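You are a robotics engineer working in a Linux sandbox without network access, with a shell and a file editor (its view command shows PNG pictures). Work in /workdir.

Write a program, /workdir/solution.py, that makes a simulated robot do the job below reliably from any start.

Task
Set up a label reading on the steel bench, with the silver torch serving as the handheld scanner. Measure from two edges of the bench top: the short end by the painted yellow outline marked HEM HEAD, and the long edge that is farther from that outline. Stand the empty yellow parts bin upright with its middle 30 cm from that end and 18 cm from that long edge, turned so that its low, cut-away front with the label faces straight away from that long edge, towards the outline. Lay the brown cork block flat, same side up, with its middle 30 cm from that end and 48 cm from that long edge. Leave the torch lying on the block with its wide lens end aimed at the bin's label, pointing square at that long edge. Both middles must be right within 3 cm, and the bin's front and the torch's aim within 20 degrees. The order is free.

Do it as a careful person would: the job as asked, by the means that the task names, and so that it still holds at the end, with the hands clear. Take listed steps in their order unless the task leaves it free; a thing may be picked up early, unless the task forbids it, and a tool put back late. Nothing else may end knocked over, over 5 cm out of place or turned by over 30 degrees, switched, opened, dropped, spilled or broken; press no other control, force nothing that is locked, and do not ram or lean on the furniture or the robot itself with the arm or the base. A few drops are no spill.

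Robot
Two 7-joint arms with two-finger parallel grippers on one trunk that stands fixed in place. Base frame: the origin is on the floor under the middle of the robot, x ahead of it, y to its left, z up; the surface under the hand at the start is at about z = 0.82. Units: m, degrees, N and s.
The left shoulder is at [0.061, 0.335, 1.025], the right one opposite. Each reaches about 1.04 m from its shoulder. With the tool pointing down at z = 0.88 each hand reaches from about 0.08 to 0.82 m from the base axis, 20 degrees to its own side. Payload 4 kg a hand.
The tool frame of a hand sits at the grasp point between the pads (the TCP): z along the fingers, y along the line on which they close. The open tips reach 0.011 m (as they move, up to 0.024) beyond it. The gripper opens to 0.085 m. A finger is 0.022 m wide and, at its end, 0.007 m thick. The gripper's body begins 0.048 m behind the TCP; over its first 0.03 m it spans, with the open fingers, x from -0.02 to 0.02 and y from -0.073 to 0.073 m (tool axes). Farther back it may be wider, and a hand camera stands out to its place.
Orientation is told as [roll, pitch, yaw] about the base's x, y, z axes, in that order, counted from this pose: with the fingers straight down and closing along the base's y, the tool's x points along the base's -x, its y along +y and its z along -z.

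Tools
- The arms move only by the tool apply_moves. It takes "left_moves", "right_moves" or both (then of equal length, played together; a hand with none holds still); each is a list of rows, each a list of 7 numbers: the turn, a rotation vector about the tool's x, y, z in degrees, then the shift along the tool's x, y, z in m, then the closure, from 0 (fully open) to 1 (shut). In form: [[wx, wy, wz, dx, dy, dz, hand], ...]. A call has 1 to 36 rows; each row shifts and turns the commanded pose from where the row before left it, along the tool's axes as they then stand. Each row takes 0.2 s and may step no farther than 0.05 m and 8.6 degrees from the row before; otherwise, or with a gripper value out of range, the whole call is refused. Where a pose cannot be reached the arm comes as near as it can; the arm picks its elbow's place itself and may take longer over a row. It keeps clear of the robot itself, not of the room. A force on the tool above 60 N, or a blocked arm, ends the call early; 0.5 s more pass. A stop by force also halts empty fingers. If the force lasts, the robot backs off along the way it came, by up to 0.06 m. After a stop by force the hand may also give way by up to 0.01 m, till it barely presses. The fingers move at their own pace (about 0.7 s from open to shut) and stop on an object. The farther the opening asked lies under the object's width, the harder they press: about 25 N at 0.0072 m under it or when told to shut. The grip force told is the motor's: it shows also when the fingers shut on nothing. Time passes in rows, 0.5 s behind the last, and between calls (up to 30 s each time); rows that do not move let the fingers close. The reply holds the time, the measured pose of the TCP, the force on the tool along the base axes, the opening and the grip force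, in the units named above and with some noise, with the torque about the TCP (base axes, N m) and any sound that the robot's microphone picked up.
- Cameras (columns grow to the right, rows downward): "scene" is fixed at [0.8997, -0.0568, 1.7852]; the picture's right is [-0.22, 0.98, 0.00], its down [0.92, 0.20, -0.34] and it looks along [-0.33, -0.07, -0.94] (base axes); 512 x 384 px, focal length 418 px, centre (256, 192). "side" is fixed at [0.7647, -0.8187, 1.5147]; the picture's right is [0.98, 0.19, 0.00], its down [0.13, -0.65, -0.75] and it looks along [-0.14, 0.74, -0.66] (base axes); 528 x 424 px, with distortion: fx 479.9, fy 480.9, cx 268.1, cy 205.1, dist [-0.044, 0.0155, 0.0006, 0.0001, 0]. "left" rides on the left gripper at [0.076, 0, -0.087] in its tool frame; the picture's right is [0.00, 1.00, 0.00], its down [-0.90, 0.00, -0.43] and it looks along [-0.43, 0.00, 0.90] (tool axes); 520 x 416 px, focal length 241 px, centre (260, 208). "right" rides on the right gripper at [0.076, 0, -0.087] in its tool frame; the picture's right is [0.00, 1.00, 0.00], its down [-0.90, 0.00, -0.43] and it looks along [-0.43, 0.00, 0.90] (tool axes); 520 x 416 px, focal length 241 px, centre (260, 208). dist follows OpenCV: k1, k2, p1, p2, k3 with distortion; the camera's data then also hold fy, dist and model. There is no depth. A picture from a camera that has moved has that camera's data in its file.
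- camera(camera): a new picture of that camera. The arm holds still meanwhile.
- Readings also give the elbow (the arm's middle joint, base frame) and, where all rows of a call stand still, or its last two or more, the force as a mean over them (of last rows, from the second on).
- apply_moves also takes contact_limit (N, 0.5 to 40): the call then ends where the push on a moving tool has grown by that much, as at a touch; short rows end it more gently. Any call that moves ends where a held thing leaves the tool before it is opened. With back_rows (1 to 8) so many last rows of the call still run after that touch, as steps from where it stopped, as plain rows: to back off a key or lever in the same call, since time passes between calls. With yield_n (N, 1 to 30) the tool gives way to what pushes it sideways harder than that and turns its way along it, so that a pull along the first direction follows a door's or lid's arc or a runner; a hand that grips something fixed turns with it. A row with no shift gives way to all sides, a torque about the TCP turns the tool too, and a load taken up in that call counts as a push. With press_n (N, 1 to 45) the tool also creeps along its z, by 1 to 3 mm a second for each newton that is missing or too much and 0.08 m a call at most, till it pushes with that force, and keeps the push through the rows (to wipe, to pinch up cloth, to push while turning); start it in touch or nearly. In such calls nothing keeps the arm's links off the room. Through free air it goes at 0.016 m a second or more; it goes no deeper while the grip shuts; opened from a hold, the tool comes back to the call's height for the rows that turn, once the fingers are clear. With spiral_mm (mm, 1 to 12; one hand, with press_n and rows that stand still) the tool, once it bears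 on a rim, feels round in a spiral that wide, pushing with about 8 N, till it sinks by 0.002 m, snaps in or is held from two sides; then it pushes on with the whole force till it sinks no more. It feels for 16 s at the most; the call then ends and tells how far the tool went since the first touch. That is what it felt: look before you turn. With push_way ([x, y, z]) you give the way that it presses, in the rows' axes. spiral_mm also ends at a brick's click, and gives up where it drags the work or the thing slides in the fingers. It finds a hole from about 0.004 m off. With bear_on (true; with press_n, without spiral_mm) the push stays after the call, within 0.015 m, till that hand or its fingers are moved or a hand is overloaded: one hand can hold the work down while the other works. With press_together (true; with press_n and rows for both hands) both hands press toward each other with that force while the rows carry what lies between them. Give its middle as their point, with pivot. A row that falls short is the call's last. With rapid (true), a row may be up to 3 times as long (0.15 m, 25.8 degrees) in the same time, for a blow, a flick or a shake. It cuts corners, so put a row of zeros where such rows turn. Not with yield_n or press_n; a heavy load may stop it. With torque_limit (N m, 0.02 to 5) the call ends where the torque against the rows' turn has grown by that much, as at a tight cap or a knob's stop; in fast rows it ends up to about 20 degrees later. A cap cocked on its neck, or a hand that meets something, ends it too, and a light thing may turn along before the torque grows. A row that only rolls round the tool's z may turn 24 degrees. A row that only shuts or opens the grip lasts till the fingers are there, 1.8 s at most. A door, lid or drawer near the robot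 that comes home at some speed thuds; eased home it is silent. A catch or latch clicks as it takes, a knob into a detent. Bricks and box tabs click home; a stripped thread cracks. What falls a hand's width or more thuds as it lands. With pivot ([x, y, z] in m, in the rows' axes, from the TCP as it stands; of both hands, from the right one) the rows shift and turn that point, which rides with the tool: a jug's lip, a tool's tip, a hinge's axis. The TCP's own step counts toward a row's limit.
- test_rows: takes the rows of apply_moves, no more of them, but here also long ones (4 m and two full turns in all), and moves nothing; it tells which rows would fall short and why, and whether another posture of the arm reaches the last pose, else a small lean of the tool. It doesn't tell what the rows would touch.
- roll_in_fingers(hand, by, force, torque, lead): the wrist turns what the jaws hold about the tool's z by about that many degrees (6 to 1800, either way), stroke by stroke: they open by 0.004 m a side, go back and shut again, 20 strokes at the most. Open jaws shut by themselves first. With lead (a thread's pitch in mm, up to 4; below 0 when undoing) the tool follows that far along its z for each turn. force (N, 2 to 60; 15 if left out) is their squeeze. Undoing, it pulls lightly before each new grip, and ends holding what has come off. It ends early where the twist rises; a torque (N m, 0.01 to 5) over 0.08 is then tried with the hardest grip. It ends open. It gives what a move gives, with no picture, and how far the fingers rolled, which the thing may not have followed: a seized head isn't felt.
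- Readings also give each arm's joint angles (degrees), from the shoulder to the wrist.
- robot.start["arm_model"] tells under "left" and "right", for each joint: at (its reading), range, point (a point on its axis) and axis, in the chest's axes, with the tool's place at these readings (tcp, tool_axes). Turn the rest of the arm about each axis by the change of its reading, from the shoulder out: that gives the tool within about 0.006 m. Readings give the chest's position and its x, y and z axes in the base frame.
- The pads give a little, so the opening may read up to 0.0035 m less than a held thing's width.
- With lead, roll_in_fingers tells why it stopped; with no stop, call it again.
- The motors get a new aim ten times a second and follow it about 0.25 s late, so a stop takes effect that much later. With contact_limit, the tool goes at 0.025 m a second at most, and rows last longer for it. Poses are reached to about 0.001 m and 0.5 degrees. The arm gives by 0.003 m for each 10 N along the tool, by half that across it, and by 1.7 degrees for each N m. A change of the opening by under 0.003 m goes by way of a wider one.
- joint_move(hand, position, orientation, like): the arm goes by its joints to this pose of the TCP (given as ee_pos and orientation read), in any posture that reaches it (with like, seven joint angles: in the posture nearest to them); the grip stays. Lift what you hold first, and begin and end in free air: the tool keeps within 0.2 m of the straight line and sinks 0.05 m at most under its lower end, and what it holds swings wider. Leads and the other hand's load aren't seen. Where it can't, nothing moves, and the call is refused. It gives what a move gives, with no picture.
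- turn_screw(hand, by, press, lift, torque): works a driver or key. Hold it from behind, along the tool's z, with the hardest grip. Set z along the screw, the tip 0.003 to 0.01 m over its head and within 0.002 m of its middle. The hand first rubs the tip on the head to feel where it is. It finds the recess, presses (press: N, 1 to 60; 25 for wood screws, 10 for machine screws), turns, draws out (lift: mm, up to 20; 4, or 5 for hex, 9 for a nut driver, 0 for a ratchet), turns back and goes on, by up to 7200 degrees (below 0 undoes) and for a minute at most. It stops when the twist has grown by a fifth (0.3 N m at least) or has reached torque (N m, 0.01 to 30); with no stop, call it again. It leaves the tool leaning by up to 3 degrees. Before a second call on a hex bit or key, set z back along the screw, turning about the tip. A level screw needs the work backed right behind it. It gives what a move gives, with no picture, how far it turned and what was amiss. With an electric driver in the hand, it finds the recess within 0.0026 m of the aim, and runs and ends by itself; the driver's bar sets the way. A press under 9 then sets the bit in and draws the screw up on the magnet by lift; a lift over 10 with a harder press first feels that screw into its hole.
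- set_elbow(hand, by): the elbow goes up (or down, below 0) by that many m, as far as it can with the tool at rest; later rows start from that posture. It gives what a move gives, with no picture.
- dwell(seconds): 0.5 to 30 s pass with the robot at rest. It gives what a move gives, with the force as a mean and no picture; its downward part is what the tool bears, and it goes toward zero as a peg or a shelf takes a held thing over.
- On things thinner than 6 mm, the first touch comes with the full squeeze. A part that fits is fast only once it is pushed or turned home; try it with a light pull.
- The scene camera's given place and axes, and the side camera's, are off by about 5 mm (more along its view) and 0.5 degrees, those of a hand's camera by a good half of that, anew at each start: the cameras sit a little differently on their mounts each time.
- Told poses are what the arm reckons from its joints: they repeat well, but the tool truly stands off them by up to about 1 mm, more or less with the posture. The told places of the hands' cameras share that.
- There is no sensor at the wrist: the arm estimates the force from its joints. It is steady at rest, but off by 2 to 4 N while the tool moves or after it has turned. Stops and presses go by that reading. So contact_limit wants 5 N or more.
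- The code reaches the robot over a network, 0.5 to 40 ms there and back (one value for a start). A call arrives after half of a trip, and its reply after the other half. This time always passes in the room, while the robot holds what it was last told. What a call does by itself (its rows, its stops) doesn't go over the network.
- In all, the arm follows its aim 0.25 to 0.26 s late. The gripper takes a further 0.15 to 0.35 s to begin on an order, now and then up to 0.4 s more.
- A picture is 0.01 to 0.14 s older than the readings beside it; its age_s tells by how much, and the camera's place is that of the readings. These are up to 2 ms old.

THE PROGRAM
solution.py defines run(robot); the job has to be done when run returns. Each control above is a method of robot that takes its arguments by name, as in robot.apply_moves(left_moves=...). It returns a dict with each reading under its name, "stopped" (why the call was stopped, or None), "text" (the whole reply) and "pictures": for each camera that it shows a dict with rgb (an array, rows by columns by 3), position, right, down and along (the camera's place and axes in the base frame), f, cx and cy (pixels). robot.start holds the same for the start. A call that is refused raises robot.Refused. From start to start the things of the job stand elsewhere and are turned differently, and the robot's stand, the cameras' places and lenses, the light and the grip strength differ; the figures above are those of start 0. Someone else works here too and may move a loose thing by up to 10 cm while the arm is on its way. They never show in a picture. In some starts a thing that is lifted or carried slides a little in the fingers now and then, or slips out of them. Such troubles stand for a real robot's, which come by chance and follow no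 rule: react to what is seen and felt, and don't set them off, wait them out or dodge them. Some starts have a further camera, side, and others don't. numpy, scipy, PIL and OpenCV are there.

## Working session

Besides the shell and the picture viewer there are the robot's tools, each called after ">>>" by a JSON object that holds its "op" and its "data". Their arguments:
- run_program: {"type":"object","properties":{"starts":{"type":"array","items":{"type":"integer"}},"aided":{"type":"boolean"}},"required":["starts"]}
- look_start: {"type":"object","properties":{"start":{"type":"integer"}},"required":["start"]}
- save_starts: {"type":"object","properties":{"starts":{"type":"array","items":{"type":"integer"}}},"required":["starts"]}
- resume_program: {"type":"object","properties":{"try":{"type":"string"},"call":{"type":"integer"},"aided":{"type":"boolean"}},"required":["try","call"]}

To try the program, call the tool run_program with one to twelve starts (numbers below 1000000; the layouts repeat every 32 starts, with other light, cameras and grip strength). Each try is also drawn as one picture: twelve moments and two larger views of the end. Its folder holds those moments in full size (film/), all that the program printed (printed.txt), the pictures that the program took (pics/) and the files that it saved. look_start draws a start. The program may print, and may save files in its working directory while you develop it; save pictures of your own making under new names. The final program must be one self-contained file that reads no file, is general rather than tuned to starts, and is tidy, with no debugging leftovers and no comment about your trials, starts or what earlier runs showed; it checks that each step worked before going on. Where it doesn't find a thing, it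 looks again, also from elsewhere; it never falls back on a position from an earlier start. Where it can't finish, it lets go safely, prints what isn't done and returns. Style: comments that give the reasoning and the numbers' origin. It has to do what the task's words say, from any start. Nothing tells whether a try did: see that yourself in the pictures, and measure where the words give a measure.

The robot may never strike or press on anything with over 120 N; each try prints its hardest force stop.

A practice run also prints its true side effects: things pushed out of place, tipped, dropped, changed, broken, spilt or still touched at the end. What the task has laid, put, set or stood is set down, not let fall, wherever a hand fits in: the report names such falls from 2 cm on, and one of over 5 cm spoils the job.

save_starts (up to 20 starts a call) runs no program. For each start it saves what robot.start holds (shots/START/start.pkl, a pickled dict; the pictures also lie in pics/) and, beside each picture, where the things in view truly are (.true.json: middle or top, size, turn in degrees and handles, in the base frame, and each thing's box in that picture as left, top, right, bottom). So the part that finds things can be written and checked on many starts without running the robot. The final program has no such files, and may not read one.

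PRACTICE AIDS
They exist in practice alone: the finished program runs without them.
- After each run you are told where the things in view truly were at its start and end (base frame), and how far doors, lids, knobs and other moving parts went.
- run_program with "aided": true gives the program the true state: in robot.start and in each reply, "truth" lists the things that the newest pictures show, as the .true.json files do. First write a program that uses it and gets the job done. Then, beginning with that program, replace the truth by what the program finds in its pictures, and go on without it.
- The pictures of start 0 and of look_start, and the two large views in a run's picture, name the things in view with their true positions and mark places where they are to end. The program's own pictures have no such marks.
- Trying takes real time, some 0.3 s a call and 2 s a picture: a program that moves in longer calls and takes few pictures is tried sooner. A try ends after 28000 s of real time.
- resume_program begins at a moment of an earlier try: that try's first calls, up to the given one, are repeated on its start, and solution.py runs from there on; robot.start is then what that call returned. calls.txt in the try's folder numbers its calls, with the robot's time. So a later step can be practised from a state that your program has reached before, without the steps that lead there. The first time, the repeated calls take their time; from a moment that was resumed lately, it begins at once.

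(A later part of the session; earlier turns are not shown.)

```bash
cd /workdir/dev; cat p3_plan.py
```

```text
# ------------------------------------------------------------------------------------------------
# Planning
#
# A stance is a hand pose (x, y, z, yaw, lean) with the fingers closing along a level line. Yaw is
# the way the hand's camera side faces; with lean the fingers point that way too, which carries
# them beyond the reach of an upright hand. All three things are gripped across their length, so
# the hand may lean along that length and still meet them squarely.
# ------------------------------------------------------------------------------------------------

UPPER_ARM, FOREARM = 0.421, 0.314       # from the arm model
LONGEST_REACH = 0.72                    # shoulder to wrist, with the elbow still bent by 23 degrees
LEANS = np.array([0, 10, -10, 18, -18, 25, 31, 37]) * DEG
TRAVEL_Z = BENCH_Z + 0.20               # an empty hand passes well over the bin here
# The torch lies back from the block's middle, so that its head bears on the cork.
TORCH_SETBACK = 0.008


@dataclass
class Margins:
    """What a plan keeps in reserve. The map that it goes by is good to about 0.01."""
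    heights: tuple          # at which a thing may be carried; the lower, the shorter any fall
    on_the_way: float       # room beside the hand and what it carries
    aside: float            # room round a thing that is set down for a while
    dragged: float          # room round a thing after a drag
    grip_cost: float        # the most that its next grip may cost (see Grip.cost)


# 0.045 takes the torch over the block, 0.065 over a torch, 0.15 anything over the bin.
AMPLE = Margins((0.02, 0.045), 0.03, 0.045, 0.025, 3.2)
TIGHT = Margins((0.02, 0.045, 0.065, 0.10, 0.15), 0.018, 0.025, 0.004, np.inf)


def stance_pose(stance):
    return frame(*stance[:4], pitch=-stance[4]) @ np.diag([1.0, -1, -1, 1])


def raised(stance, by):
    return stance + (0, 0, by, 0, 0)


def backed(stance, rise):
    """The stance drawn back along the fingers until it is that much higher."""
    return stance - np.append(stance_pose(stance)[:3, 2], (0, 0)) * rise / np.cos(stance[4])


def hovering(stance):
    """Above the stance, at travel height and far enough for the camera to see a whole thing."""
    return backed(stance, max(0.14, TRAVEL_Z - stance[2]))


def arm_angles(side, stance):
    """With the elbow up: shoulder-to-wrist length, bend of joint 6, twist of joint 7, bearing."""
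    pose = stance_pose(stance)
    wrist = pose[:3, 3] - WRIST_TO_TCP * pose[:3, 2] - shoulder(side)
    length, bearing = np.linalg.norm(wrist), np.arctan2(wrist[1], wrist[0])
    cosine = (length ** 2 + FOREARM ** 2 - UPPER_ARM ** 2) / (2 * length * FOREARM)
    slope = np.arcsin(wrist[2] / length) - np.arccos(np.clip(cosine, -1, 1))
    forearm = frame(yaw=bearing, pitch=-slope)[:3, 0] @ pose[:3, :3]
    return length, np.arccos(forearm[2]), np.arctan2(forearm[1], forearm[0]), bearing


def reaches(side, stance):
    """The joints end at 117 (bend) and 175 degrees (twist); a straight wrist is singular."""
    length, bend, twist, _ = arm_angles(side, stance)
    return 0.29 < length < LONGEST_REACH and 15 * DEG < bend < 110 * DEG and abs(twist) < 145 * DEG


def unwound(side, stance):
    """The stance with its yaw counted so that turning to it stays within joint 7's range."""
    _, _, twist, bearing = arm_angles(side, stance)
    return np.array([*stance[:3], bearing + twist + wrap(stance[3] - bearing - twist), stance[4]])


def between(start, end, shift=0.015, turn=8 * DEG):
    change = end - start
    steps = max(np.linalg.norm(change[:3]) / shift, np.linalg.norm(change[3:]) / turn)
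    return np.linspace(start, end, int(steps) + 2)


@functools.cache
def hand_points(gap):
    return np.vstack([skin(part) for part in finger_parts(gap)]
                     + [skin(part, 0.025) for part in HAND_BACK + [PALM]])


@functools.cache
def thing_points(thing):
    if thing is TORCH:
        return np.vstack([np.vstack(np.linspace(*np.split(part, 2), 8)) for part in thing.parts])
    length, width, height = thing.size
    return skin(box((-length / 2, length / 2), (-width / 2, width / 2), (0, height)), 0.015)


MAP_CELL = 0.004
MAP = plane(np.arange(0.1, 1.15, MAP_CELL), np.arange(-0.85, 0.65, MAP_CELL), BENCH_Z)


def footprint(thing, pose):
    mask = np.zeros(MAP.shape[:2], np.uint8)
    for part in thing.parts:
        fill_hull(mask, (apply(pose, part) - MAP[0, 0])[:, 1::-1] / MAP_CELL)
    return mask > 0


def map_clutter(views, bench, poses):
    """Heights, on the map, of everything on the bench that is not a thing of the job.

    What lies steadily is hardly taller than it is wide. Of that room, whatever a camera sees
    bare bench through is cut away.
    """
    ground, solid = np.zeros((2, *MAP.shape[:2]), bool)
    bare = []
    for view in views:
        middle = bench.place(0.3, 0.5)[:3, 3]
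        slack = view.error(middle) * view.scale(middle)
        known = view.clear.copy()
        for thing, pose in poses.items():
            known &= ~morph(view.outline(thing, pose), cv2.MORPH_DILATE, 2 * slack)
        flat = (view.steel | view.yellow | view.floor) & ~view.dark
        foreign = morph(~flat & known, cv2.MORPH_OPEN, 2)       # drops the fringes of paint
        solid |= view.sample(foreign, MAP + (0, 0, 0.015)) > 0.5
        foreign = morph(foreign | view.metal & known, cv2.MORPH_CLOSE, 0.02 * view.scale(middle))
        ground |= view.sample(foreign, MAP + (0, 0, 0.015)) > 0.5
        paint = morph(view.yellow, cv2.MORPH_DILATE, 4)
        bare.append(known & morph((view.bare | paint) & ~foreign, cv2.MORPH_ERODE, slack))

    def seen_through(level):
        return np.any([view.sample(mask, MAP + (0, 0, level)) > 0.5
                       for view, mask in zip(views, bare)], axis=0)

    ground &= ~seen_through(0.015) & (bench.margin(MAP) > 0.015)
    ground = morph(ndimage.binary_fill_holes(ground), cv2.MORPH_OPEN, 1)
    labels, count = ndimage.label(ground)
    radii = ndimage.maximum(ndimage.distance_transform_edt(ground), labels, np.arange(count + 1))
    limit = 2 * MAP_CELL * radii[labels]
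    # A narrow patch of nothing but glints is a reflection or lettering.
    ground = ndimage.binary_propagation(ground & (solid | (limit > 0.04)), mask=ground)
    heights = 0.03 * ground     # all counts as high as a tool's handle at the least
    for level in np.arange(0.035, 0.17, 0.015):
        ground &= (limit > level) & ~seen_through(level)
        heights[ground] = level + 0.01
    return heights


class Obstacles:
    """Tells how far points are, sideways, from anything that stands up to their height."""
    LAYER = 0.005
    HEADROOM = 0.006

    def __init__(self, clutter, things_and_poses):
        self.heights = clutter.copy()
        for thing, pose in things_and_poses:
            top = pose[2, 3] - BENCH_Z + thing.size[2]
            self.heights = np.maximum(self.heights, top * footprint(thing, pose))
        self.distances = np.array([
            cv2.distanceTransform((self.heights <= level + 1e-4).astype(np.uint8), cv2.DIST_L2, 5)
            for level in np.arange(0, 0.2, self.LAYER)]) * MAP_CELL

    def room(self, points):
        cells = np.column_stack([(points[:, 2] - BENCH_Z - self.HEADROOM) // self.LAYER,
                                 np.round((points - MAP[0, 0])[:, :2] / MAP_CELL)])
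        cells = np.clip(cells, 0, np.array(self.distances.shape) - 1).astype(int)
        return min(0.1, self.distances[tuple(cells.T)].min())

    def room_for_thing(self, thing, pose):
        return self.room(apply(pose, thing_points(thing)))

    def room_for_hand(self, stance, gap):
        """The least room on the hand's way down to the stance."""
        return min(self.room(apply(stance_pose(backed(stance, rise)), hand_points(gap)))
                   for rise in (0, 0.02, 0.05, 0.09, 0.13))


@dataclass(frozen=True)
class Grip:
    """A way to hold a thing."""
    thing: Thing
    side: str
    spot: tuple             # the point of the thing that comes between the pads
    tips: float             # height of the fingers' lowest corner over the thing's underside
    turn: float             # 0 with the camera towards the thing's front, else pi
    lean: float
    gap: float              # the opening with which the hand comes and goes

    def stance(self, pose):
        depth = self.spot[2] - self.tips - 0.011 * abs(np.sin(self.lean))   # half a finger's width
        stance = np.array([*apply(pose, np.array(self.spot)), heading(pose) + self.turn, self.lean])
        rise = tip_reach(self.thing.thickness) * np.cos(self.lean) - depth
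        return unwound(self.side, backed(stance, rise))

    def cost(self, pose, obstacles):
        """How awkward the grip is with the thing at that pose; infinite if it cannot be had."""
        stance = self.stance(pose)
        if not all(reaches(self.side, s) for s in (raised(stance, 0.03), stance, hovering(stance))):
            return np.inf
        room = obstacles.room_for_hand(stance, self.gap)
        if room < MAP_CELL:
            return np.inf
        length, _, twist, _ = arm_angles(self.side, stance)
        play = (self.gap - self.thing.thickness) / 2
        return (abs(self.lean) + 0.2 * twist ** 2 + 20 * max(0, length - 0.69)
                + 0.02 / min(room, 0.03) + 0.015 / play)


def all_grips(thing):
    """Grips about the middle of the length, so that the thing hangs level.

    The bin is pinched by a side wall with the whole pads, the torch just behind its switch. The
    narrower openings are for tight places.
    """
    spots, tips, gaps = {
        BIN: ([(0, 0.0725, 0.107), (0, -0.0725, 0.107)], 0.086, [0.05]),
        BLOCK: ([(0, 0, 0.018)], 0.005, [FULL_GAP, 0.076]),
        TORCH: ([(-0.021, 0, 0.018)], 0.0055, [0.06, 0.045])}[thing]
    return [Grip(thing, side, spot, tips, turn, lean, gap) for side, spot, turn, lean, gap
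            in itertools.product(SIDES, spots, (0, np.pi), LEANS, gaps)]


def usable(grips, pose, obstacles):
    costs = {grip: grip.cost(pose, obstacles) for grip in grips}
    return {grip: cost for grip, cost in costs.items() if cost < np.inf}


@dataclass
class Step:
    """One move of a thing: carried along the route, or, with no grip, dragged along it."""
    thing: Thing
    side: str
    gap: float
    start: np.ndarray       # the stance in which the hand meets the thing
    route: list
    target: np.ndarray
    grip: Grip = None

    def follow(self, motion):
        """Let the step's beginning go along with a small level motion of the thing."""
        self.start, self.route[0] = [
            np.array([*apply(motion, stance[:3]), stance[3] + heading(motion), stance[4]])
            for stance in (self.start, self.route[0])]


class Planner:
    def __init__(self, bench, clutter, poses, margins=AMPLE):
        self.bench, self.clutter, self.poses, self.margins = bench, clutter, poses, margins

    def goal(self, thing):
        if thing is BIN:
            return self.bench.place(BIN_FROM_EDGE, FROM_END)
        # The block lies along the line of aim, as a bed for the torch.
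        bed = self.bench.place(BLOCK_FROM_EDGE, FROM_END)
        if thing is BLOCK:
            return bed
        if BLOCK in self.poses and self.in_place(BLOCK):
            bed[:2, 3] = self.poses[BLOCK][:2, 3]
        return bed @ frame(TORCH_SETBACK, 0, BLOCK.size[2], np.pi)

    def in_place(self, thing):
        """Within under half of the task's 3 cm and 20 degrees; the rest is for measuring errors."""
        off = np.linalg.inv(self.goal(thing)) @ self.poses[thing]
        near = np.hypot(*off[:2, 3]) < 0.013 and abs(off[2, 3]) < 0.01
        return near and turned(thing, off, frame()) < (25 if thing is BLOCK else 10) * DEG

    def pending(self):
        return [thing for thing in THINGS if not self.in_place(thing)]

    def without(self, *things):
        kept = {thing: pose for thing, pose in self.poses.items() if thing not in things}
        return Planner(self.bench, self.clutter, kept, self.margins)

    def after(self, thing, pose):
        return Planner(self.bench, self.clutter, {**self.poses, thing: pose}, self.margins)

    def obstacles(self, *but):
        return Obstacles(self.clutter, self.without(*but).poses.items())

    def next_step(self, begun=None):
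        """The step that brings on the first thing that is not in place, or makes room for it.

        A step that is begun keeps its grip and target if it can. An extra step is preferred to
        tight margins, and those to moving a thing that is already in place.
        """
        if begun and begun.grip:
            obstacles = self.obstacles(begun.thing)
            grips = usable([begun.grip], self.poses[begun.thing], obstacles)
            step = self.transfer(begun.thing, grips, begun.target, obstacles)
            if step and step.route[0][2] < begun.route[0][2] + 0.005:
                return step
        thing, *loose = self.pending()
        others = [other for other in THINGS if other is not thing]
        for margins, movable in ((AMPLE, loose), (TIGHT, loose), (TIGHT, others)):
            planner = Planner(self.bench, self.clutter, self.poses, margins)
            step = planner.advance(thing) or planner.make_room(thing, movable[::-1])
            if step:
                return step
        raise Setback(f'there is no clear way to move the {thing.name}')

    def make_room(self, thing, movable):
        """Find which other things of the job keep this one from moving, and move one of them."""
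        for count in (1, 2):
            wishes = [(blockers, self.without(*blockers).advance(thing))
                      for blockers in itertools.combinations(movable, count)]
            wishes = [(blocker, wish) for blockers, wish in wishes if wish for blocker in blockers]
            for blocker, wish in wishes:
                held = np.linalg.inv(stance_pose(wish.route[0])) @ self.poses[thing]
                swept = [(thing, stance_pose(stance) @ held)
                         for leg in zip(wish.route, wish.route[1:]) for stance in between(*leg)]
                onward = blocker is BLOCK and not self.in_place(BLOCK) and self.goal_free(BLOCK)
                step = ((onward and self.direct(BLOCK)) or next(self.asides(blocker, swept), None)
                        or self.drag(blocker, thing) or self.drag(blocker, blocker))
                if step:
                    return step
            if wishes:
                break
        return None

    def advance(self, thing):
        """Straight to the goal; else to a spot for a better grip; else to any grip at all."""
        if not self.goal_free(thing):
            return None
        return self.direct(thing) or self.regrip(thing) or self.drag(thing, thing)

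    def regrip(self, thing):
        for step in itertools.islice(self.asides(thing, []), 4):
            if self.after(thing, step.target).direct(thing):
                return step
        return None

    def goal_free(self, thing):
        return self.may_rest(thing, self.goal(thing), self.obstacles(thing), 0.015)

    def may_rest(self, thing, pose, obstacles, room):
        """There is room for it, and it would not keep the fingers from a thing that comes later."""
        if obstacles.room_for_thing(thing, frame(z=0.008) @ pose) < room:
            return False
        for other in THINGS[THINGS.index(thing) + 1:]:
            if other in self.poses and apart(pose, self.poses[other]) < 0.3:
                placed, gone = self.after(thing, pose), self.without(thing)
                if not placed.grips_now(other) and gone.grips_now(other):
                    return False
        return True

    def stacked(self, thing):
        return thing is not BIN and TORCH in self.poses and on_block(self.poses[TORCH])

    def grips_now(self, thing):
        if thing is BLOCK and self.stacked(thing):
            return {}
        return usable(all_grips(thing), self.poses[thing], self.obstacles(thing))

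    def least_cost(self, thing):
        return min(self.grips_now(thing).values(), default=np.inf)

    def direct(self, thing):
        return self.transfer(thing, self.grips_now(thing), self.goal(thing), self.obstacles(thing))

    def transfer(self, thing, grips, target, obstacles):
        """The best of the grips that also serves at the target and has a route there."""
        targets = [target @ frame(yaw=turn) for turn in np.arange(0, 2 * np.pi, thing.symmetry)]
        options = [(grips[grip] + cost, grip, pose) for pose in targets
                   for grip, cost in usable(grips, pose, obstacles).items()]
        options.sort(key=lambda option: option[0])
        for height, (_, grip, pose) in itertools.product(self.margins.heights, options[:4]):
            route = self.route(grip, pose, height, obstacles)
            if route:
                start = grip.stance(self.poses[thing])
                return Step(thing, grip.side, grip.gap, start, route, pose, grip)
        return None

    def route(self, grip, target, height, obstacles):
        """The shortest clear way at this height over the bench, with one bend at the most."""
        thing, origin = grip.thing, self.poses[grip.thing]
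        lifts = [BENCH_Z + height - pose[2, 3] for pose in (origin, target)]
        if min(lifts) < 0.012:
            return None
        start, end = raised(grip.stance(origin), lifts[0]), raised(grip.stance(target), lifts[1])
        held = np.linalg.inv(stance_pose(grip.stance(origin))) @ origin
        points = np.vstack([hand_points(thing.thickness), apply(held, thing_points(thing))])
        ends = [(stance, obstacles.room(apply(stance_pose(stance), points)) - MAP_CELL)
                for stance in (start, end)]

        def free(stance):
            # The full room cannot be asked for close to an end that has less.
            need = min(self.margins.on_the_way,
                       *[room + 0.15 * np.linalg.norm(stance[:2] - at[:2]) for at, room in ends])
            pose = stance_pose(stance)
            return (reaches(grip.side, stance) and self.bench.margin((pose @ held)[:3, 3]) > 0.03
                    and obstacles.room(apply(pose, points)) >= max(need, MAP_CELL))

        if not (free(start) and free(end)):
            return None
        bends = [(start + end) / 2]
        for x, y, share in box(*[np.arange(-0.24, 0.25, 0.06)] * 2, (0.5, 0, 1)):
            bends.append(bends[0] + (x, y, 0, (share - 0.5) * (end[3] - start[3]), 0))
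        bends.sort(key=lambda bend: round(sum(np.hypot(*(bend - at)[:2]) for at, _ in ends), 3))
        for bend in bends:
            if all(free(stance) for at, _ in ends for stance in between(bend, at)):
                return [start, bend, end]
        return None

    def asides(self, thing, reserved):
        """Steps to free spots, least detour first, where some grip also serves at the goal."""
        obstacles, origin, goal = self.obstacles(thing), self.poses[thing], self.goal(thing)
        grips = self.grips_now(thing)
        # The spot must also be clear once the things before this one stand at their goals.
        earlier = [(other, self.goal(other)) for other in THINGS[:THINGS.index(thing)]]
        onward = usable(all_grips(thing), goal, Obstacles(self.clutter, earlier))
        if not grips or not onward:
            return
        later = Obstacles(obstacles.heights, earlier)
        taken = Obstacles(later.heights, reserved)
        spots = [self.bench.place(*spot) for spot in box(
            np.arange(0.14, 0.5, 0.04), np.arange(0.14, 0.8, 0.04),
            np.arange(0, thing.symmetry - 0.1, 30 * DEG))]
        spots.sort(key=lambda spot: apart(spot, origin) + 0.6 * apart(spot, goal)
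                   + 0.03 * turned(thing, spot, goal))
        good = (spot for spot in spots
                if (apart(spot, origin) > 0.025 or turned(thing, spot, origin) > 20 * DEG)
                and self.may_rest(thing, spot, taken, self.margins.aside)
                and any(grip.cost(spot, later) < self.margins.grip_cost for grip in onward)
                and any(grip.cost(spot, obstacles) < np.inf for grip in grips))
        for spot in itertools.islice(good, 12):
            step = self.transfer(thing, grips, spot, obstacles)
            if step:
                yield step

    def drag(self, thing, wanted):
        """Slide a low thing by the fingertips on its top, just till the wanted one can be gripped.

        That needs neither room beside it nor the reach to come down on it squarely. The torch is
        touched behind its switch and slid lengthwise only, or it would roll.
        """
        if thing is BIN or self.stacked(thing) or self.least_cost(wanted) < AMPLE.grip_cost:
            return None
        aim = min(self.margins.grip_cost, 0.9 * self.least_cost(wanted))
        obstacles, origin = self.obstacles(thing), self.poses[thing]
        spot, gap, ways = {BLOCK: ((0, 0, 0.03), 0.03, 12), TORCH: ((-0.04, 0, 0.031), 0, 2)}[thing]
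        spot = apply(origin, np.array(spot))
        hands = []
        for lean, turn, side in itertools.product(
                np.arange(15, 50, 6) * DEG, np.array([0, -30, 30]) * DEG,
                sorted(SIDES, key=lambda side: abs(spot[1] - shoulder(side)[1]))):
            yaw = np.arctan2(*(spot - shoulder(side))[1::-1]) + turn
            tips = apply(stance_pose([0, 0, 0, yaw, lean]), np.array([-0.011, 0, tip_reach(gap)]))
            hands.append((side, np.array([*spot - tips, yaw, lean])))
        # It may slide along what it already lies against, but not into anything.
        points = apply(origin, thing_points(thing) * (1 - 0.01 / np.array(thing.size)))
        for length, turn in itertools.product(np.arange(0.015, 0.26, 0.015),
                                              np.arange(ways) * 2 * np.pi / ways):
            way = frame(yaw=heading(origin) + turn)[:3, 0]
            shifts = np.linspace(0, length + 0.01, 9)[:, None] * way    # some to spare, as it lags
            target = frame(*shifts[-1]) @ origin
            if (self.bench.margin(target[:3, 3]) < 0.08
                    or obstacles.room(points + shifts[-1]) < self.margins.dragged
                    or not all(obstacles.room(points + shift) for shift in shifts[2:])):
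                continue
            if all(self.after(thing, end).least_cost(wanted) < aim
                   for end in (frame(*way * length) @ origin, target)):
                for side, start in hands:
                    path = [start + (*shift, 0, 0) for shift in shifts]
                    if (all(reaches(side, stance) for stance in (*path, hovering(start)))
                            and all(obstacles.room_for_hand(stance, gap) for stance in path)):
                        return Step(thing, side, gap, start, [start, path[-1]], target)
        return None
```

```bash
cd /workdir/dev; cat build.sh p9_dev.py stage.py edit.py sh.py lg.py; ls /workdir /workdir/* | head -150
```

```text
cd /workdir/dev; cat p0_head.py p1_shapes.py p2_see.py p3_plan.py p4_act.py > see.py
if [ "$1" = final ]; then cp see.py ../solution.py; else cat see.py p9_dev.py > ../solution.py; fi


# ---- development logging ----
import pickle, time, sys
_LOG = []
DROP = None
import builtins
def print(*a):
    with open('dev.txt', 'a') as h: builtins.print(*a, file=h)
    if not str(a[0]).startswith(('  ', 'STEP')): builtins.print(*a)
def _f(p): return f'({p[0,3]:.3f} {p[1,3]:.3f} {p[2,3]:.3f} y{heading(p)/DEG:.1f} p{-np.arcsin(p[2,0])/DEG:.1f})'
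class _Spy:
    def __init__(s, r): s.r = r; s.start = r.start; s.Refused = r.Refused; s.last = r.start; s.t0 = time.time(); s.start = {**r.start, 'pictures': {k: v for k, v in r.start['pictures'].items() if k != DROP}}
    def __getattr__(s, n):
        def call(**k):
            x = getattr(s.r, n)(**k)
            if n == 'camera':
                tr = [t for t in x.get('truth', []) if t['name'] in ('parts bin', 'sanding block', 'torch')]
                _LOG.append((k['camera'], x['pictures'][k['camera']], {a: b for a, b in s.last.items() if a != 'pictures'}, tr))
                print(f'  pic{len(_LOG)-1}', k['camera'], *[f"{t['name'][-5:]}{t['centre']}y{t['yaw']}t{t['tilt']}" for t in tr])
            else:
                s.last = x
                h = k.get('hand') or ('left' if 'left_moves' in k else 'right')
                print(f"  mv t{x['t']} r{time.time()-s.t0:.0f} {n[0]} {h[0]} n{len(k.get(h+'_moves', []))}", x[h+'_ee_pos'], 'F', x[h+'_wrist_force'], 'g', x[h+'_finger_gap'], x[h+'_grasp_force'], 'q', [round(q) for q in x[h+'_joint angles']], x['stopped'] or '', *[l for l in x['text'].split('\n') if 'sound' in l or 'heard' in l])
            return x
        return call
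def _wrap(name):
    f = globals()[name]
    def g(views, thing, guess, *a):
        r = f(views, thing, guess, *a)
        print(f'  {name} {thing.name} {_f(guess)} -> {_f(r.pose)} m{r.match:.2f} s{r.score:.0f}')
        _FITS.append((name, len(_LOG), len(views), thing.name, guess, r.pose, r.match, {k.name: v for k, v in a[0].items()} if isinstance(a[0], dict) else a[0]))
        return r
    globals()[name] = g
_FITS = []
_wrap('fit_resting'); _wrap('fit_held')
_co = Job.carry_out
def _carry_out(self, st):
    print('STEP', st.thing.name, st.side, 'draw' if not st.grip else '', f'lean{st.start[4]/DEG:.0f} yaw{st.start[3]/DEG:.0f} h{st.route[0][2]-st.start[2]:.3f} to', _f(st.target), 'bench', _f(self.bench.corner))
    _MAPS.append(self.clutter.astype('f2'))
    return _co(self, st)
_MAPS = []
_fit = fit
def fit(views, thing, guess, others, bias=0.0):
    r = _fit(views, thing, guess, others, bias)
    if bias == 1 or (thing is BLOCK and sys._getframe(1).f_code.co_name == 'look_closely'):
        print(f'  FIND {thing.name} {_f(r.pose)} m{r.match:.2f} nv{len(views)}')
        _FITS.append(('fit', len(_LOG), len(views), thing.name, guess, r.pose, r.match, None))
    return r
Job.carry_out = _carry_out
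_run = run
def run(robot):
    try: _run(_Spy(robot))
    finally: pickle.dump((_LOG, _FITS, _MAPS), open('log.pkl', 'wb'))


# ---- staged mishaps (test only) ----
_jobrun = Job.run
def _staged(self):
    for side in SIDES: self.arms.swing(side, PARKED[side])
    self.survey()
    table = {(0.634,0.202):'R',(0.621,0.185):'R',(0.651,0.015):'B',(0.684,0.045):'E',(0.613,0.203):'D',(0.659,0.044):'E'}
    mode = table[min(table, key=lambda k: np.hypot(*(self.poses[BIN][:2,3]-k)))]
    print('MODE', mode)
    goal, rest = Planner.goal, Planner.may_rest
    def until(th):
        for _ in range(10):
            try:
                self.survey()
                if self.planner().pending()[0] is th: return
                self.carry_out(self.planner().next_step())
            except Setback as e: print('stage', e)
    def put(target, drop=False):
        for _ in range(4):
            try:
                self.survey(); P = Planner(self.bench, self.clutter, self.poses, TIGHT)
                st = P.transfer(TORCH, P.grips_now(TORCH), target, P.obstacles(TORCH))
                sd = Job.set_down
                if not st: return
                if drop: Job.set_down = lambda s, step: s.arms.set_gap(step.side, step.gap)
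                try: self.carry_out(st)
                finally: Job.set_down = sd
                if apart(self.poses[TORCH], target) < 0.08: return
            except Setback as e:
                print('stage', e)
                if drop and 'not where' in str(e): return
    if mode[0] == 'A':
        put(self.bench.place(0.362, 0.32, (105 if mode == 'A' else -65) * DEG))
        Planner.may_rest = lambda s, t, p, o, r: True if r < 0.02 else rest(s, t, p, o, r)
        mr = Planner.make_room; Planner.make_room = lambda *a: None
        until(TORCH); Planner.may_rest = rest; Planner.make_room = mr
    if mode in 'BDE':
        until(TORCH); g = self.planner().goal(TORCH)
        put({'B': g @ frame(0.10, 0.0, 0, 55 * DEG), 'D': g @ frame(0.03, 0.06, 0, 50 * DEG), 'E': g @ frame(0.04, 0.045, 0, -15 * DEG)}[mode], True)
    if mode == 'R':
        until(TORCH); g = self.planner().goal(TORCH)
        put(g @ frame(0.01, 0, 0, np.pi))
        self.poses[TORCH] = self.poses[TORCH] @ frame(yaw=np.pi)
        side = min(SIDES, key=lambda s: abs(self.arms.stance(s)[1]))
        self.look_closely(side, TORCH); print('believed reversed; now', _f(self.poses[TORCH]))
    if mode == 'G':
        until(TORCH); lc = Planner.least_cost; o = self.poses[TORCH]
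        Planner.least_cost = lambda s, t: np.inf if apart(s.poses[TORCH], o) < 0.055 else 1.0
        ns = Planner.next_step; Planner.next_step = lambda s, b=None: s.drag(TORCH, TORCH)
        try: self.carry_out(self.planner().next_step())
        except Setback as e: print('stage', e)
        Planner.least_cost = lc; Planner.next_step = ns
    if mode == 'C':
        c = self.bench.corner; self.bench.corner = c @ frame(-0.02, -0.03); _jobrun(self); self.bench.corner = c
    print('STAGED')
    _jobrun(self)
Job.run = _staged
class F:
    def __init__(s,n): s.n='/workdir/dev/'+n; s.s=open(s.n).read()
    def rep(s,a,b):
        assert s.s.count(a)==1,(s.s.count(a),a)
        s.s=s.s.replace(a,b); open(s.n,'w').write(s.s); return s
    def cut(s,a,b,new):
        i=s.s.index(a); j=s.s.index(b,i); s.s=s.s[:i]+new+s.s[j:]; open(s.n,'w').write(s.s); return s
import sys,re
# compact view of dev.txt: python3 sh.py run [from_step] [to_step]
L=open(f'/workdir/runs/{sys.argv[1]}/dev.txt').read().split('\n')
a=int(sys.argv[2]) if len(sys.argv)>2 else -1; b=int(sys.argv[3]) if len(sys.argv)>3 else a
k=0; last={}
for l in L:
    if l.startswith('STEP'): k+=1; l=f'{k} '+l.split(' bench')[0]+(' bench'+l.split(' bench')[1] if k==1 else '')
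    if not (a<=k<=b):
        if not l.startswith('  ') and a<0: print(l[:140])
        continue
    if l.startswith('  pic'):
        items=re.findall(r'(bin|block|torch)(\[.*?\]y\S+)',l); ch=[n+v for n,v in items if last.get(n)!=v]; last.update(items)
        l=' '.join(l.split()[:2]+ch)
        if not ch: continue
    l=re.sub(r' r\d+ ',' ',l); l=re.sub(r' q \[.*?\]','',l) if 'q' not in sys.argv else l; l=re.sub(r' p-?0\.0\)',')',l).replace(', ',' ').replace(' 0.820 ',' ')
    print(l[:150])
from t_see import *
import os
BY={t.name:t for t in THINGS}
def log(run):
    d=glob.glob(f'/workdir/runs/{run}')[0]; return pickle.load(open(d+'/log.pkl','rb'))
def view(L,i): c,p,r,tr=L[0][i]; return View(c,p,r)
def rgb(L,i): return L[0][i][1]['rgb']
def tposes(L,i):
    T={t['name']:t for t in L[0][i][3]}
    return {th:tpose(th,T[n]) for th,n in NAMES.items() if n in T}
def show(items,cols=3,name='t.png',cls=True):
    a=[];b=[]
    for L,i in items:
        v=view(L,i); a.append(rgb(L,i)); b.append(overlay(v,classes(v,rgb(L,i)),tposes(L,i)))
    save(name,tile(a+b if cls else a,cols))
def err(th,p,tp):
    d=(p-tp)[:3,3]*1000; a=wrap((heading(p)-heading(tp))*2*np.pi/th.symmetry)*th.symmetry/2/np.pi/DEG
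    return f'{th.name} {d[0]:4.0f} {d[1]:4.0f} {d[2]:3.0f} a{a:4.0f}'
def crops(items,th,name='t.png',r=0.13,size=240):
    a=[];b=[]
    for L,i in items:
        v=view(L,i); T=tposes(L,i); p=T[th][:3,3]; c=v.project(p); h=r*v.scale(p)
        M=np.array([[size/2/h,0,size/2-c[0]*size/2/h],[0,size/2/h,size/2-c[1]*size/2/h]])
        a.append(cv2.warpAffine(rgb(L,i),M,(size,size))); b.append(cv2.warpAffine(overlay(v,classes(v,rgb(L,i)),{th:T[th]}),M,(size,size),flags=cv2.INTER_NEAREST))
    save(name,tile(a+b,len(a)))
def crop(v,im,p,r=0.15,size=200):
    c=v.project(p); h=r*v.scale(p)
    return cv2.warpAffine(im,np.array([[size/2/h,0,size/2-c[0]*size/2/h],[0,size/2/h,size/2-c[1]*size/2/h]]),(size,size),flags=cv2.INTER_NEAREST)
def surveys(L):
    out=[]
    for i,e in enumerate(L[0]):
        if e[0]=='scene': out.append(list(range(i,i+(4 if L[0][i+1][0]=='side' else 3))))
    return out
/workdir/solution.py

/workdir:
dev
pics
runs
shots
solution.py
start0

/workdir/dev:
a.txt
a0.txt
b.txt
b0.txt
bad_move.pkl
bad_move0.pkl
bad_near.pkl
bad_near0.pkl
bad_near1.pkl
be.py
bins.png
build.sh
close.pkl
cmp.sh
col.py
common.py
e.py
edit.py
fb.py
fz.py
hand.png
head.py
kin.py
lg.py
m.txt
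mk.py
n.txt
p0_head.py
p1_shapes.py
p2_see.py
p3_plan.py
p4_act.py
p9_dev.py
probe.py
scene0.png
scene16.png
scene24.png
scene8.png
see.py
sh.py
st.py
stage.py
t.png
t1.py
t10.py
t11.py
t12.py
t13.py
t2.py
t3.py
t4.py
t5.py
t6.py
t7.py
t8.py
t9.py
t_cl.py
t_dims.py
t_m.py
t_plan.py
t_see.py
torches.png
u.png

/workdir/pics:

/workdir/runs:
003_start0
004_start0
005_start1
005_start15
006_start0
006_start18
006_start29
006_start31
006_start7
006_start9
007_start15
008_start10
008_start13
008_start2
008_start20
008_start26
008_start3
008_start4
008_start5
008_start6
008_start9
009_start11
009_start12
009_start14
009_start16
009_start17
009_start19
009_start21
009_start26
009_start29
009_start8
010_start32
010_start37
010_start38
010_start54
010_start55
010_start56
010_start57
010_start59
010_start60
010_start62
011_start11
011_start19
011_start30
011_start55
011_start60
011_start8
012_start11
012_start19
012_start30
012_start60
012_start8
013_start11
013_start19
013_start55
013_start60
013_start8

/workdir/shots:
0
1
10
11
12
13
14
15
16
17
18
19
2
```

```bash
cd /workdir/dev; python3 sh.py 013_start19; echo; python3 sh.py 013_start8; cat mk.py t9.py t10.py
```

```text
MODE D
1 STEP bin left  lean0 yaw-40 h0.020 to (0.482 0.041 0.820 y0.0 p-0.0) bench (0.302 0.341 0.820 y0.0 p-0.0)
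2 STEP block right  lean31 yaw91 h0.020 to (0.782 0.041 0.820 y0.0 p-0.0)
3 STEP torch right  lean25 yaw111 h0.045 to (0.765 -0.019 0.850 y-130.0 p-0.0)
STAGED
4 STEP torch right  lean31 yaw47 h0.015 to (0.795 0.039 0.850 y180.0 p-0.0)
5 STEP torch left draw lean27 yaw-22 h0.000 to (0.748 0.019 0.820 y177.3 p-0.0)
Looking again: the torch is not under the fingertips.
6 STEP torch left draw lean27 yaw-22 h0.000 to (0.719 0.010 0.820 y-178.6 p-0.0)
7 STEP torch right  lean25 yaw-2 h0.020 to (0.762 -0.079 0.820 y180.0 p-0.0)
Looking again: the fingers do not hold the torch as they should.
8 STEP torch right  lean18 yaw2 h0.020 to (0.682 -0.119 0.820 y90.0 p-0.0)
Looking again: the fingers do not hold the torch as they should.
9 STEP torch right  lean18 yaw1 h0.020 to (0.682 -0.119 0.820 y90.0 p-0.0)
Looking again: the fingers do not hold the torch as they should.
10 STEP torch right  lean18 yaw-1 h0.020 to (0.682 -0.119 0.820 y90.0 p-0.0)
Looking again: the fingers do not hold the torch as they should.
11 STEP torch right  lean18 yaw-3 h0.045 to (0.682 -0.119 0.820 y90.0 p-0.0)
Looking again: the fingers do not hold the torch as they should.
12 STEP torch right  lean18 yaw-3 h0.045 to (0.682 -0.119 0.820 y90.0 p-0.0)
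Looking again: the fingers do not hold the torch as they should.
13 STEP torch left draw lean33 yaw-24 h0.000 to (0.905 0.024 0.820 y-3.4 p-0.0)
14 STEP torch right  lean18 yaw-4 h0.045 to (0.682 -0.119 0.820 y90.0 p-0.0)
Looking again: the fingers do not hold the torch as they should.
15 STEP torch right  lean18 yaw-4 h0.045 to (0.682 -0.119 0.820 y90.0 p-0.0)
Looking again: the fingers do not hold the torch as they should.
16 STEP torch right  lean18 yaw-4 h0.045 to (0.682 -0.119 0.820 y90.0 p-0.0)
Looking again: the fingers do not hold the torch as they should.
Looking again: there is no clear way to move the block.
Looking again: there is no clear way to move the block.
Looking again: there is no clear way to move the block.
Looking again: there is no clear way to move the block.
Stopped: there is no clear way to move the block. Not in place: block, torch.


MODE B
1 STEP bin right  lean0 yaw-40 h0.020 to (0.485 0.001 0.820 y-0.5 p-0.0) bench (0.307 0.303 0.820 y-0.5 p-0.0)
2 STEP block right  lean25 yaw90 h0.020 to (0.785 -0.001 0.820 y-0.5 p-0.0)
3 STEP torch right  lean18 yaw-94 h0.045 to (0.698 -0.002 0.850 y-125.5 p-0.0)
STAGED
4 STEP torch left draw lean15 yaw-24 h0.000 to (0.758 0.124 0.820 y-118.6 p-0.0)
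5 STEP torch right  lean31 yaw61 h0.020 to (0.726 0.119 0.820 y179.5 p-0.0)
6 STEP torch left draw lean15 yaw-24 h0.000 to (0.768 0.136 0.820 y-120.0 p-0.0)
7 STEP torch right  lean31 yaw61 h0.020 to (0.726 0.119 0.820 y179.5 p-0.0)
8 STEP torch left draw lean15 yaw-23 h0.000 to (0.760 0.124 0.820 y-119.3 p-0.0)
9 STEP torch right  lean31 yaw61 h0.020 to (0.726 0.119 0.820 y179.5 p-0.0)
10 STEP torch left draw lean15 yaw-23 h0.000 to (0.757 0.125 0.820 y-118.6 p-0.0)
11 STEP torch right  lean31 yaw60 h0.020 to (0.726 0.119 0.820 y179.5 p-0.0)
12 STEP torch left draw lean15 yaw-23 h0.000 to (0.761 0.123 0.820 y-120.0 p-0.0)
13 STEP torch right  lean31 yaw61 h0.020 to (0.726 0.119 0.820 y179.5 p-0.0)
14 STEP torch left draw lean15 yaw-23 h0.000 to (0.763 0.123 0.820 y-120.7 p-0.0)
15 STEP torch right  lean25 yaw60 h0.020 to (0.726 0.119 0.820 y-150.5 p-0.0)
16 STEP torch left draw lean15 yaw-23 h0.000 to (0.766 0.137 0.820 y-119.3 p-0.0)
17 STEP torch right  lean31 yaw61 h0.020 to (0.726 0.119 0.820 y179.5 p-0.0)
18 STEP torch left draw lean15 yaw-23 h0.000 to (0.769 0.137 0.820 y-120.0 p-0.0)
19 STEP torch right  lean31 yaw61 h0.020 to (0.726 0.119 0.820 y179.5 p-0.0)
20 STEP torch left draw lean15 yaw-24 h0.000 to (0.760 0.122 0.820 y-120.0 p-0.0)
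21 STEP torch right  lean31 yaw61 h0.020 to (0.726 0.119 0.820 y179.5 p-0.0)
22 STEP torch left draw lean15 yaw-23 h0.000 to (0.759 0.124 0.820 y-119.3 p-0.0)
23 STEP torch right  lean31 yaw60 h0.020 to (0.726 0.119 0.820 y179.5 p-0.0)
24 STEP torch left draw lean15 yaw-23 h0.000 to (0.759 0.125 0.820 y-118.6 p-0.0)
25 STEP torch right  lean31 yaw61 h0.020 to (0.726 0.119 0.820 y179.5 p-0.0)
26 STEP torch left draw lean15 yaw-23 h0.000 to (0.760 0.124 0.820 y-119.3 p-0.0)
27 STEP torch right  lean31 yaw61 h0.020 to (0.726 0.119 0.820 y179.5 p-0.0)
28 STEP block right  lean25 yaw-0 h0.020 to (0.785 -0.001 0.820 y-0.5 p-0.0)
29 STEP torch left  lean31 yaw-1 h0.045 to (0.795 -0.002 0.850 y179.5 p-0.0)
Looking again: the fingers do not hold the torch as they should.
30 STEP torch left  lean25 yaw-1 h0.045 to (0.790 0.000 0.850 y179.5 p-0.0)
Stopped: the things did not stay in place. Not in place: torch.

from lg import *
C=[]
for d in sorted(glob.glob('/workdir/runs/00[89]*')+glob.glob('/workdir/runs/01[012]*')):
    L=log(os.path.basename(d)); seen=set()
    for nm,n,nv,th,guess,pose,m,oth in L[1]:
        if nm=='fit_resting' and th=='torch' and nv==1 and n not in seen:
            c,p,r,tr=L[0][n-1]; T=tposes(L,n-1)
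            if TORCH not in T or apart(T[TORCH],guess)>0.03 or r[c+'_finger_gap']<0.01: continue
            seen.add(n); tp=T[TORCH]; tp[2,3]=0.85 if [t for t in tr if t['name']=='torch'][0]['centre'][2]>0.856 else 0.82
            C.append((d.split('/')[-1].replace('_start',':')+f'/{n-1}',c,p,{k:v for k,v in r.items() if k.startswith(SIDES)},tp,oth))
pickle.dump(C,open('close.pkl','wb')); print(len(C))
from lg import *
from multiprocessing import Pool
C=pickle.load(open('close.pkl','rb'))
def one(k):
    nm,c,p,r,tp,oth=C[k]; v=View(c,p,r); oth={BY[a]:b for a,b in oth.items()}
    e=v.sideways_error(tool_pose(r,c),r[c+'_finger_gap'])
    if e[0]<0.5: v.position-=tool_pose(r,c)[:3,1]*e[1]
    a=fit([v],TORCH,tp,oth,9); b=fit([v],TORCH,tp@frame(yaw=np.pi),oth,9); o=np.linalg.inv(tp)@a.pose
    return nm,k,a.score/max(b.score,1),a.match,o[0,3]*1000,o[1,3]*1000,heading(o)/DEG
if __name__=='__main__':
    R=Pool(2).map(one,range(len(C))); X=np.array([r[2:] for r in R])
    print('ratio pct',np.percentile(X[:,0],[1,5,10,50]).round(2),'match',np.percentile(X[:,1],[0,1,5,50]).round(2),'rms',np.sqrt((X[:,2:]**2).mean(0)).round(2),'max',np.abs(X[:,2:]).max(0).round(1))
    print(*['%s#%d %.2f m%.2f;'%r[:4] for r in sorted(R,key=lambda r:r[2])[:8]])
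from lg import *
C=pickle.load(open('close.pkl','rb')); a=[];b=[];c2=[]
for k in map(int,sys.argv[1:]):
    nm,c,p,r,tp,oth=C[k]; v=View(c,p,r); q=tp[:3,3]+(0,0,.02)
    a.append(crop(v,p['rgb'],q,.11,220)); b.append(crop(v,overlay(v,classes(v,p['rgb']),{TORCH:tp}),q,.11,220)); c2.append(crop(v,np.dstack([v.bare*255]*3).astype('u1'),q,.11,220))
save('t.png',tile(a+b+c2,len(a)))
```

```bash
cd /workdir/dev; export OMP_NUM_THREADS=1 OPENBLAS_NUM_THREADS=1; python3 sh.py 013_start19 16 16 | head -50; python3 sh.py 013_start8 5 6 | head -40; cat fz.py | head -70; cat cmp.sh
```

```text
16 STEP torch right  lean18 yaw-4 h0.045 to (0.682 -0.119 y90.0)
  mv t414.4 a r n17 [0.6808 0.0408 1.0191] F [1.3 -0.6 -0.3] g 0.0851 0.0 
pic107 right bin[0.48 0.04 0.882]y90.0t0 block[0.802 0.093 0.835]y161.0t0 torch[0.77 0.029 0.839]y169.0t72
  FIND block (0.801 0.092 y-18.8) m0.96 nv1
  fit_resting torch (0.759 0.035 y-4.1) -> (0.761 0.035 y-4.8) m0.73 s140
  mv t416.6 a r n1 [0.6814 0.041 1.0189] F [2.5 0.1 -1.0] g 0.0451 0.0 
  mv t418.1 a r n4 [0.7178 0.0384 0.906] F [-0.2 0.2 -1.1] g 0.0451 0.0 
  FIND block (0.801 0.091 y-18.8) m0.94 nv1
  fit_resting torch (0.761 0.035 y-4.8) -> (0.761 0.037 y-4.8) m0.75 s267
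  mv t421.4 a r n13 [0.7359 0.0391 0.8522] F [2.5 1.7 1.0] g 0.0451 0.0 
  mv t423.1 a r n1 [0.7359 0.039 0.8523] F [2.9 1.6 0.8] g 0.044 36.5 
  mv t424.4 a r n1 [0.7359 0.0391 0.8523] F [2.4 1.2 0.5] g 0.0451 0.1 
Looking again: the fingers do not hold the torch as they should.
  mv t426.5 a r n8 [0.6812 0.0439 1.0199] F [3.5 -0.4 0.3] g 0.0451 0.1 
  mv t427.9 a r n1 [0.6812 0.0436 1.0189] F [2.4 0.0 0.2] g 0.0851 0.0 
  mv t431.8 a r n17 [0.46 -0.5502 1.1583] F [0.8 0.9 -0.4] g 0.0851 0.1 
pic109 scene block[0.803 0.095 0.835]y160.0t0 torch[0.771 0.031 0.839]y169.0t72
  FIND bin (0.480 0.034 y1.0) m0.94 nv4
  FIND block (0.800 0.086 y-18.8) m0.92 nv4
  FIND torch (0.767 0.029 y-10.3) m0.62 nv4
Looking again: there is no clear way to move the block.
  FIND bin (0.480 0.034 y1.0) m0.94 nv4
  FIND block (0.801 0.087 y-17.7) m0.91 nv4
  FIND torch (0.766 0.029 y-8.9) m0.61 nv4
Looking again: there is no clear way to move the block.
  FIND bin (0.480 0.034 y1.0) m0.94 nv4
  FIND block (0.801 0.087 y-17.7) m0.91 nv4
  FIND torch (0.768 0.029 y-8.9) m0.61 nv4
Looking again: there is no clear way to move the block.
  FIND bin (0.480 0.034 y1.0) m0.94 nv4
  FIND block (0.801 0.086 y-19.8) m0.92 nv4
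  FIND torch (0.767 0.029 y-10.3) m0.61 nv4
Looking again: there is no clear way to move the block.
Stopped: there is no clear way to move the block. Not in place: block torch.

5 STEP torch right  lean31 yaw61 h0.020 to (0.726 0.119 y179.5)
  mv t149.0 a r n22 [0.651 -0.0674 1.0216] F [-1.1 -0.4 -0.4] g 0.0847 0.2 
pic40 right bin[0.481 0.002 0.882]y90.0t0 block[0.8 -0.009 0.835]y-180.0t0 torch[0.694 0.006 0.842]y-119.0t0
  FIND block (0.800 -0.006 y0.5) m0.95 nv1
  fit_resting torch (0.693 0.009 y-118.6) -> (0.696 0.010 y-120.0) m0.83 s129
  mv t155.3 a r n22 [0.4594 -0.551 1.1596] F [1.3 0.1 4.6] g 0.0847 0.0 
  FIND bin (0.483 0.009 y-1.2) m0.94 nv4
  FIND block (0.800 -0.005 y-1.5) m0.85 nv4
  FIND torch (0.696 0.010 y-119.3) m0.74 nv4
6 STEP torch left draw lean15 yaw-24 h0.000 to (0.768 0.136 y-120.0)
  mv t160.9 a l n14 [0.686 0.0585 1.0199] F [0.9 0.4 -1.9] g 0.0852 0.2 
  FIND block (0.797 -0.007 y0.5) m0.95 nv1
  fit_resting torch (0.696 0.010 y-120.0) -> (0.693 0.009 y-119.3) m0.89 s170
  mv t165.0 a l n14 [0.4593 0.5004 1.1605] F [0.2 0.7 -2.1] g 0.0852 0.0 
  FIND bin (0.482 0.010 y-1.2) m0.94 nv4
  FIND block (0.801 -0.006 y1.6) m0.85 nv4
  FIND torch (0.696 0.010 y-119.3) m0.74 nv4
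from t_plan import *
# fuzz: mode near = torch dropped around the placed block; move = one thing moved up to 10 cm
mode=sys.argv[1]; seed=int(sys.argv[2]); N=int(sys.argv[3]); rng=np.random.default_rng(seed); S={}
def clear(th,p,cl,poses,b,room): 
    return Obstacles(cl,[(o,q) for o,q in poses.items() if o is not th]).room(apply(frame(z=.006)@p,thing_points(th)))>=room and b.margin(p[:3,3])>0.06
bad=[];lens=[];tt=time.time()
for k in range(N):
    n=int(rng.integers(32))
    if n not in S: S[n]=setup(n)
    b,cl,poses=S[n]; poses=dict(poses); P=Planner(b,cl,poses)
    if mode=='near':
        poses[BIN]=P.goal(BIN); poses[BLOCK]=P.goal(BLOCK); th=TORCH
        while 1:
            p=poses[BLOCK]@frame(rng.uniform(-.12,.05),rng.uniform(-.1,.1),0,np.pi+rng.normal()*25*DEG)
            if clear(th,p,cl,poses,b,0.001): break
    else:
        th=THINGS[rng.integers(3)]
        for _ in range(12):
            st=Planner(b,cl,poses).next_step()
            if st.thing is th: break
            poses[st.thing]=st.target
        while 1:
            a=rng.uniform(0,7); r=rng.uniform(.04,.1); p=frame(r*np.cos(a),r*np.sin(a))@poses[th]@frame(yaw=rng.normal()*8*DEG)
            if clear(th,p,cl,poses,b,0.005): break
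    poses[th]=p; out,ok=simulate(b,cl,poses); lens.append(len(out))
    if not ok:
        bad.append((n,poses)); rel=np.linalg.inv(poses[BLOCK])@p
        print(len(bad)-1,'L',n,th.name,p[:2,3],round(heading(p)/DEG),rel[:2,3] if mode=='near' else '',len(out),' | '.join(out[-3:])[:130],flush=True)
print('failed',len(bad),'of',N,np.bincount(lens),round(time.time()-tt),'s'); pickle.dump([(n,{t.name:p for t,p in q.items()}) for n,q in bad],open(f'bad_{mode}.pkl','wb'))
cp a.txt a0.txt; cp b.txt b0.txt
(python3 t_plan.py side $(seq 0 31) > b.txt 2>&1 & python3 t_plan.py none $(seq 0 31) > a.txt 2>&1; wait)
n() { sed -E 's/ [0-9.]+s / /; s/ y-?[0-9]+>-?[0-9]+//g; s/ g0\.(050|085|060)//g; s/h0\./h/g; s/ h020//g' $1; }
for f in a b; do echo == $f; n ${f}0.txt > /tmp/x; n $f.txt | grep -vxFf /tmp/x | cut -c1-200; done; awk '$2+0>8{printf "%s:%s ",$1,$2}' a.txt b.txt
```

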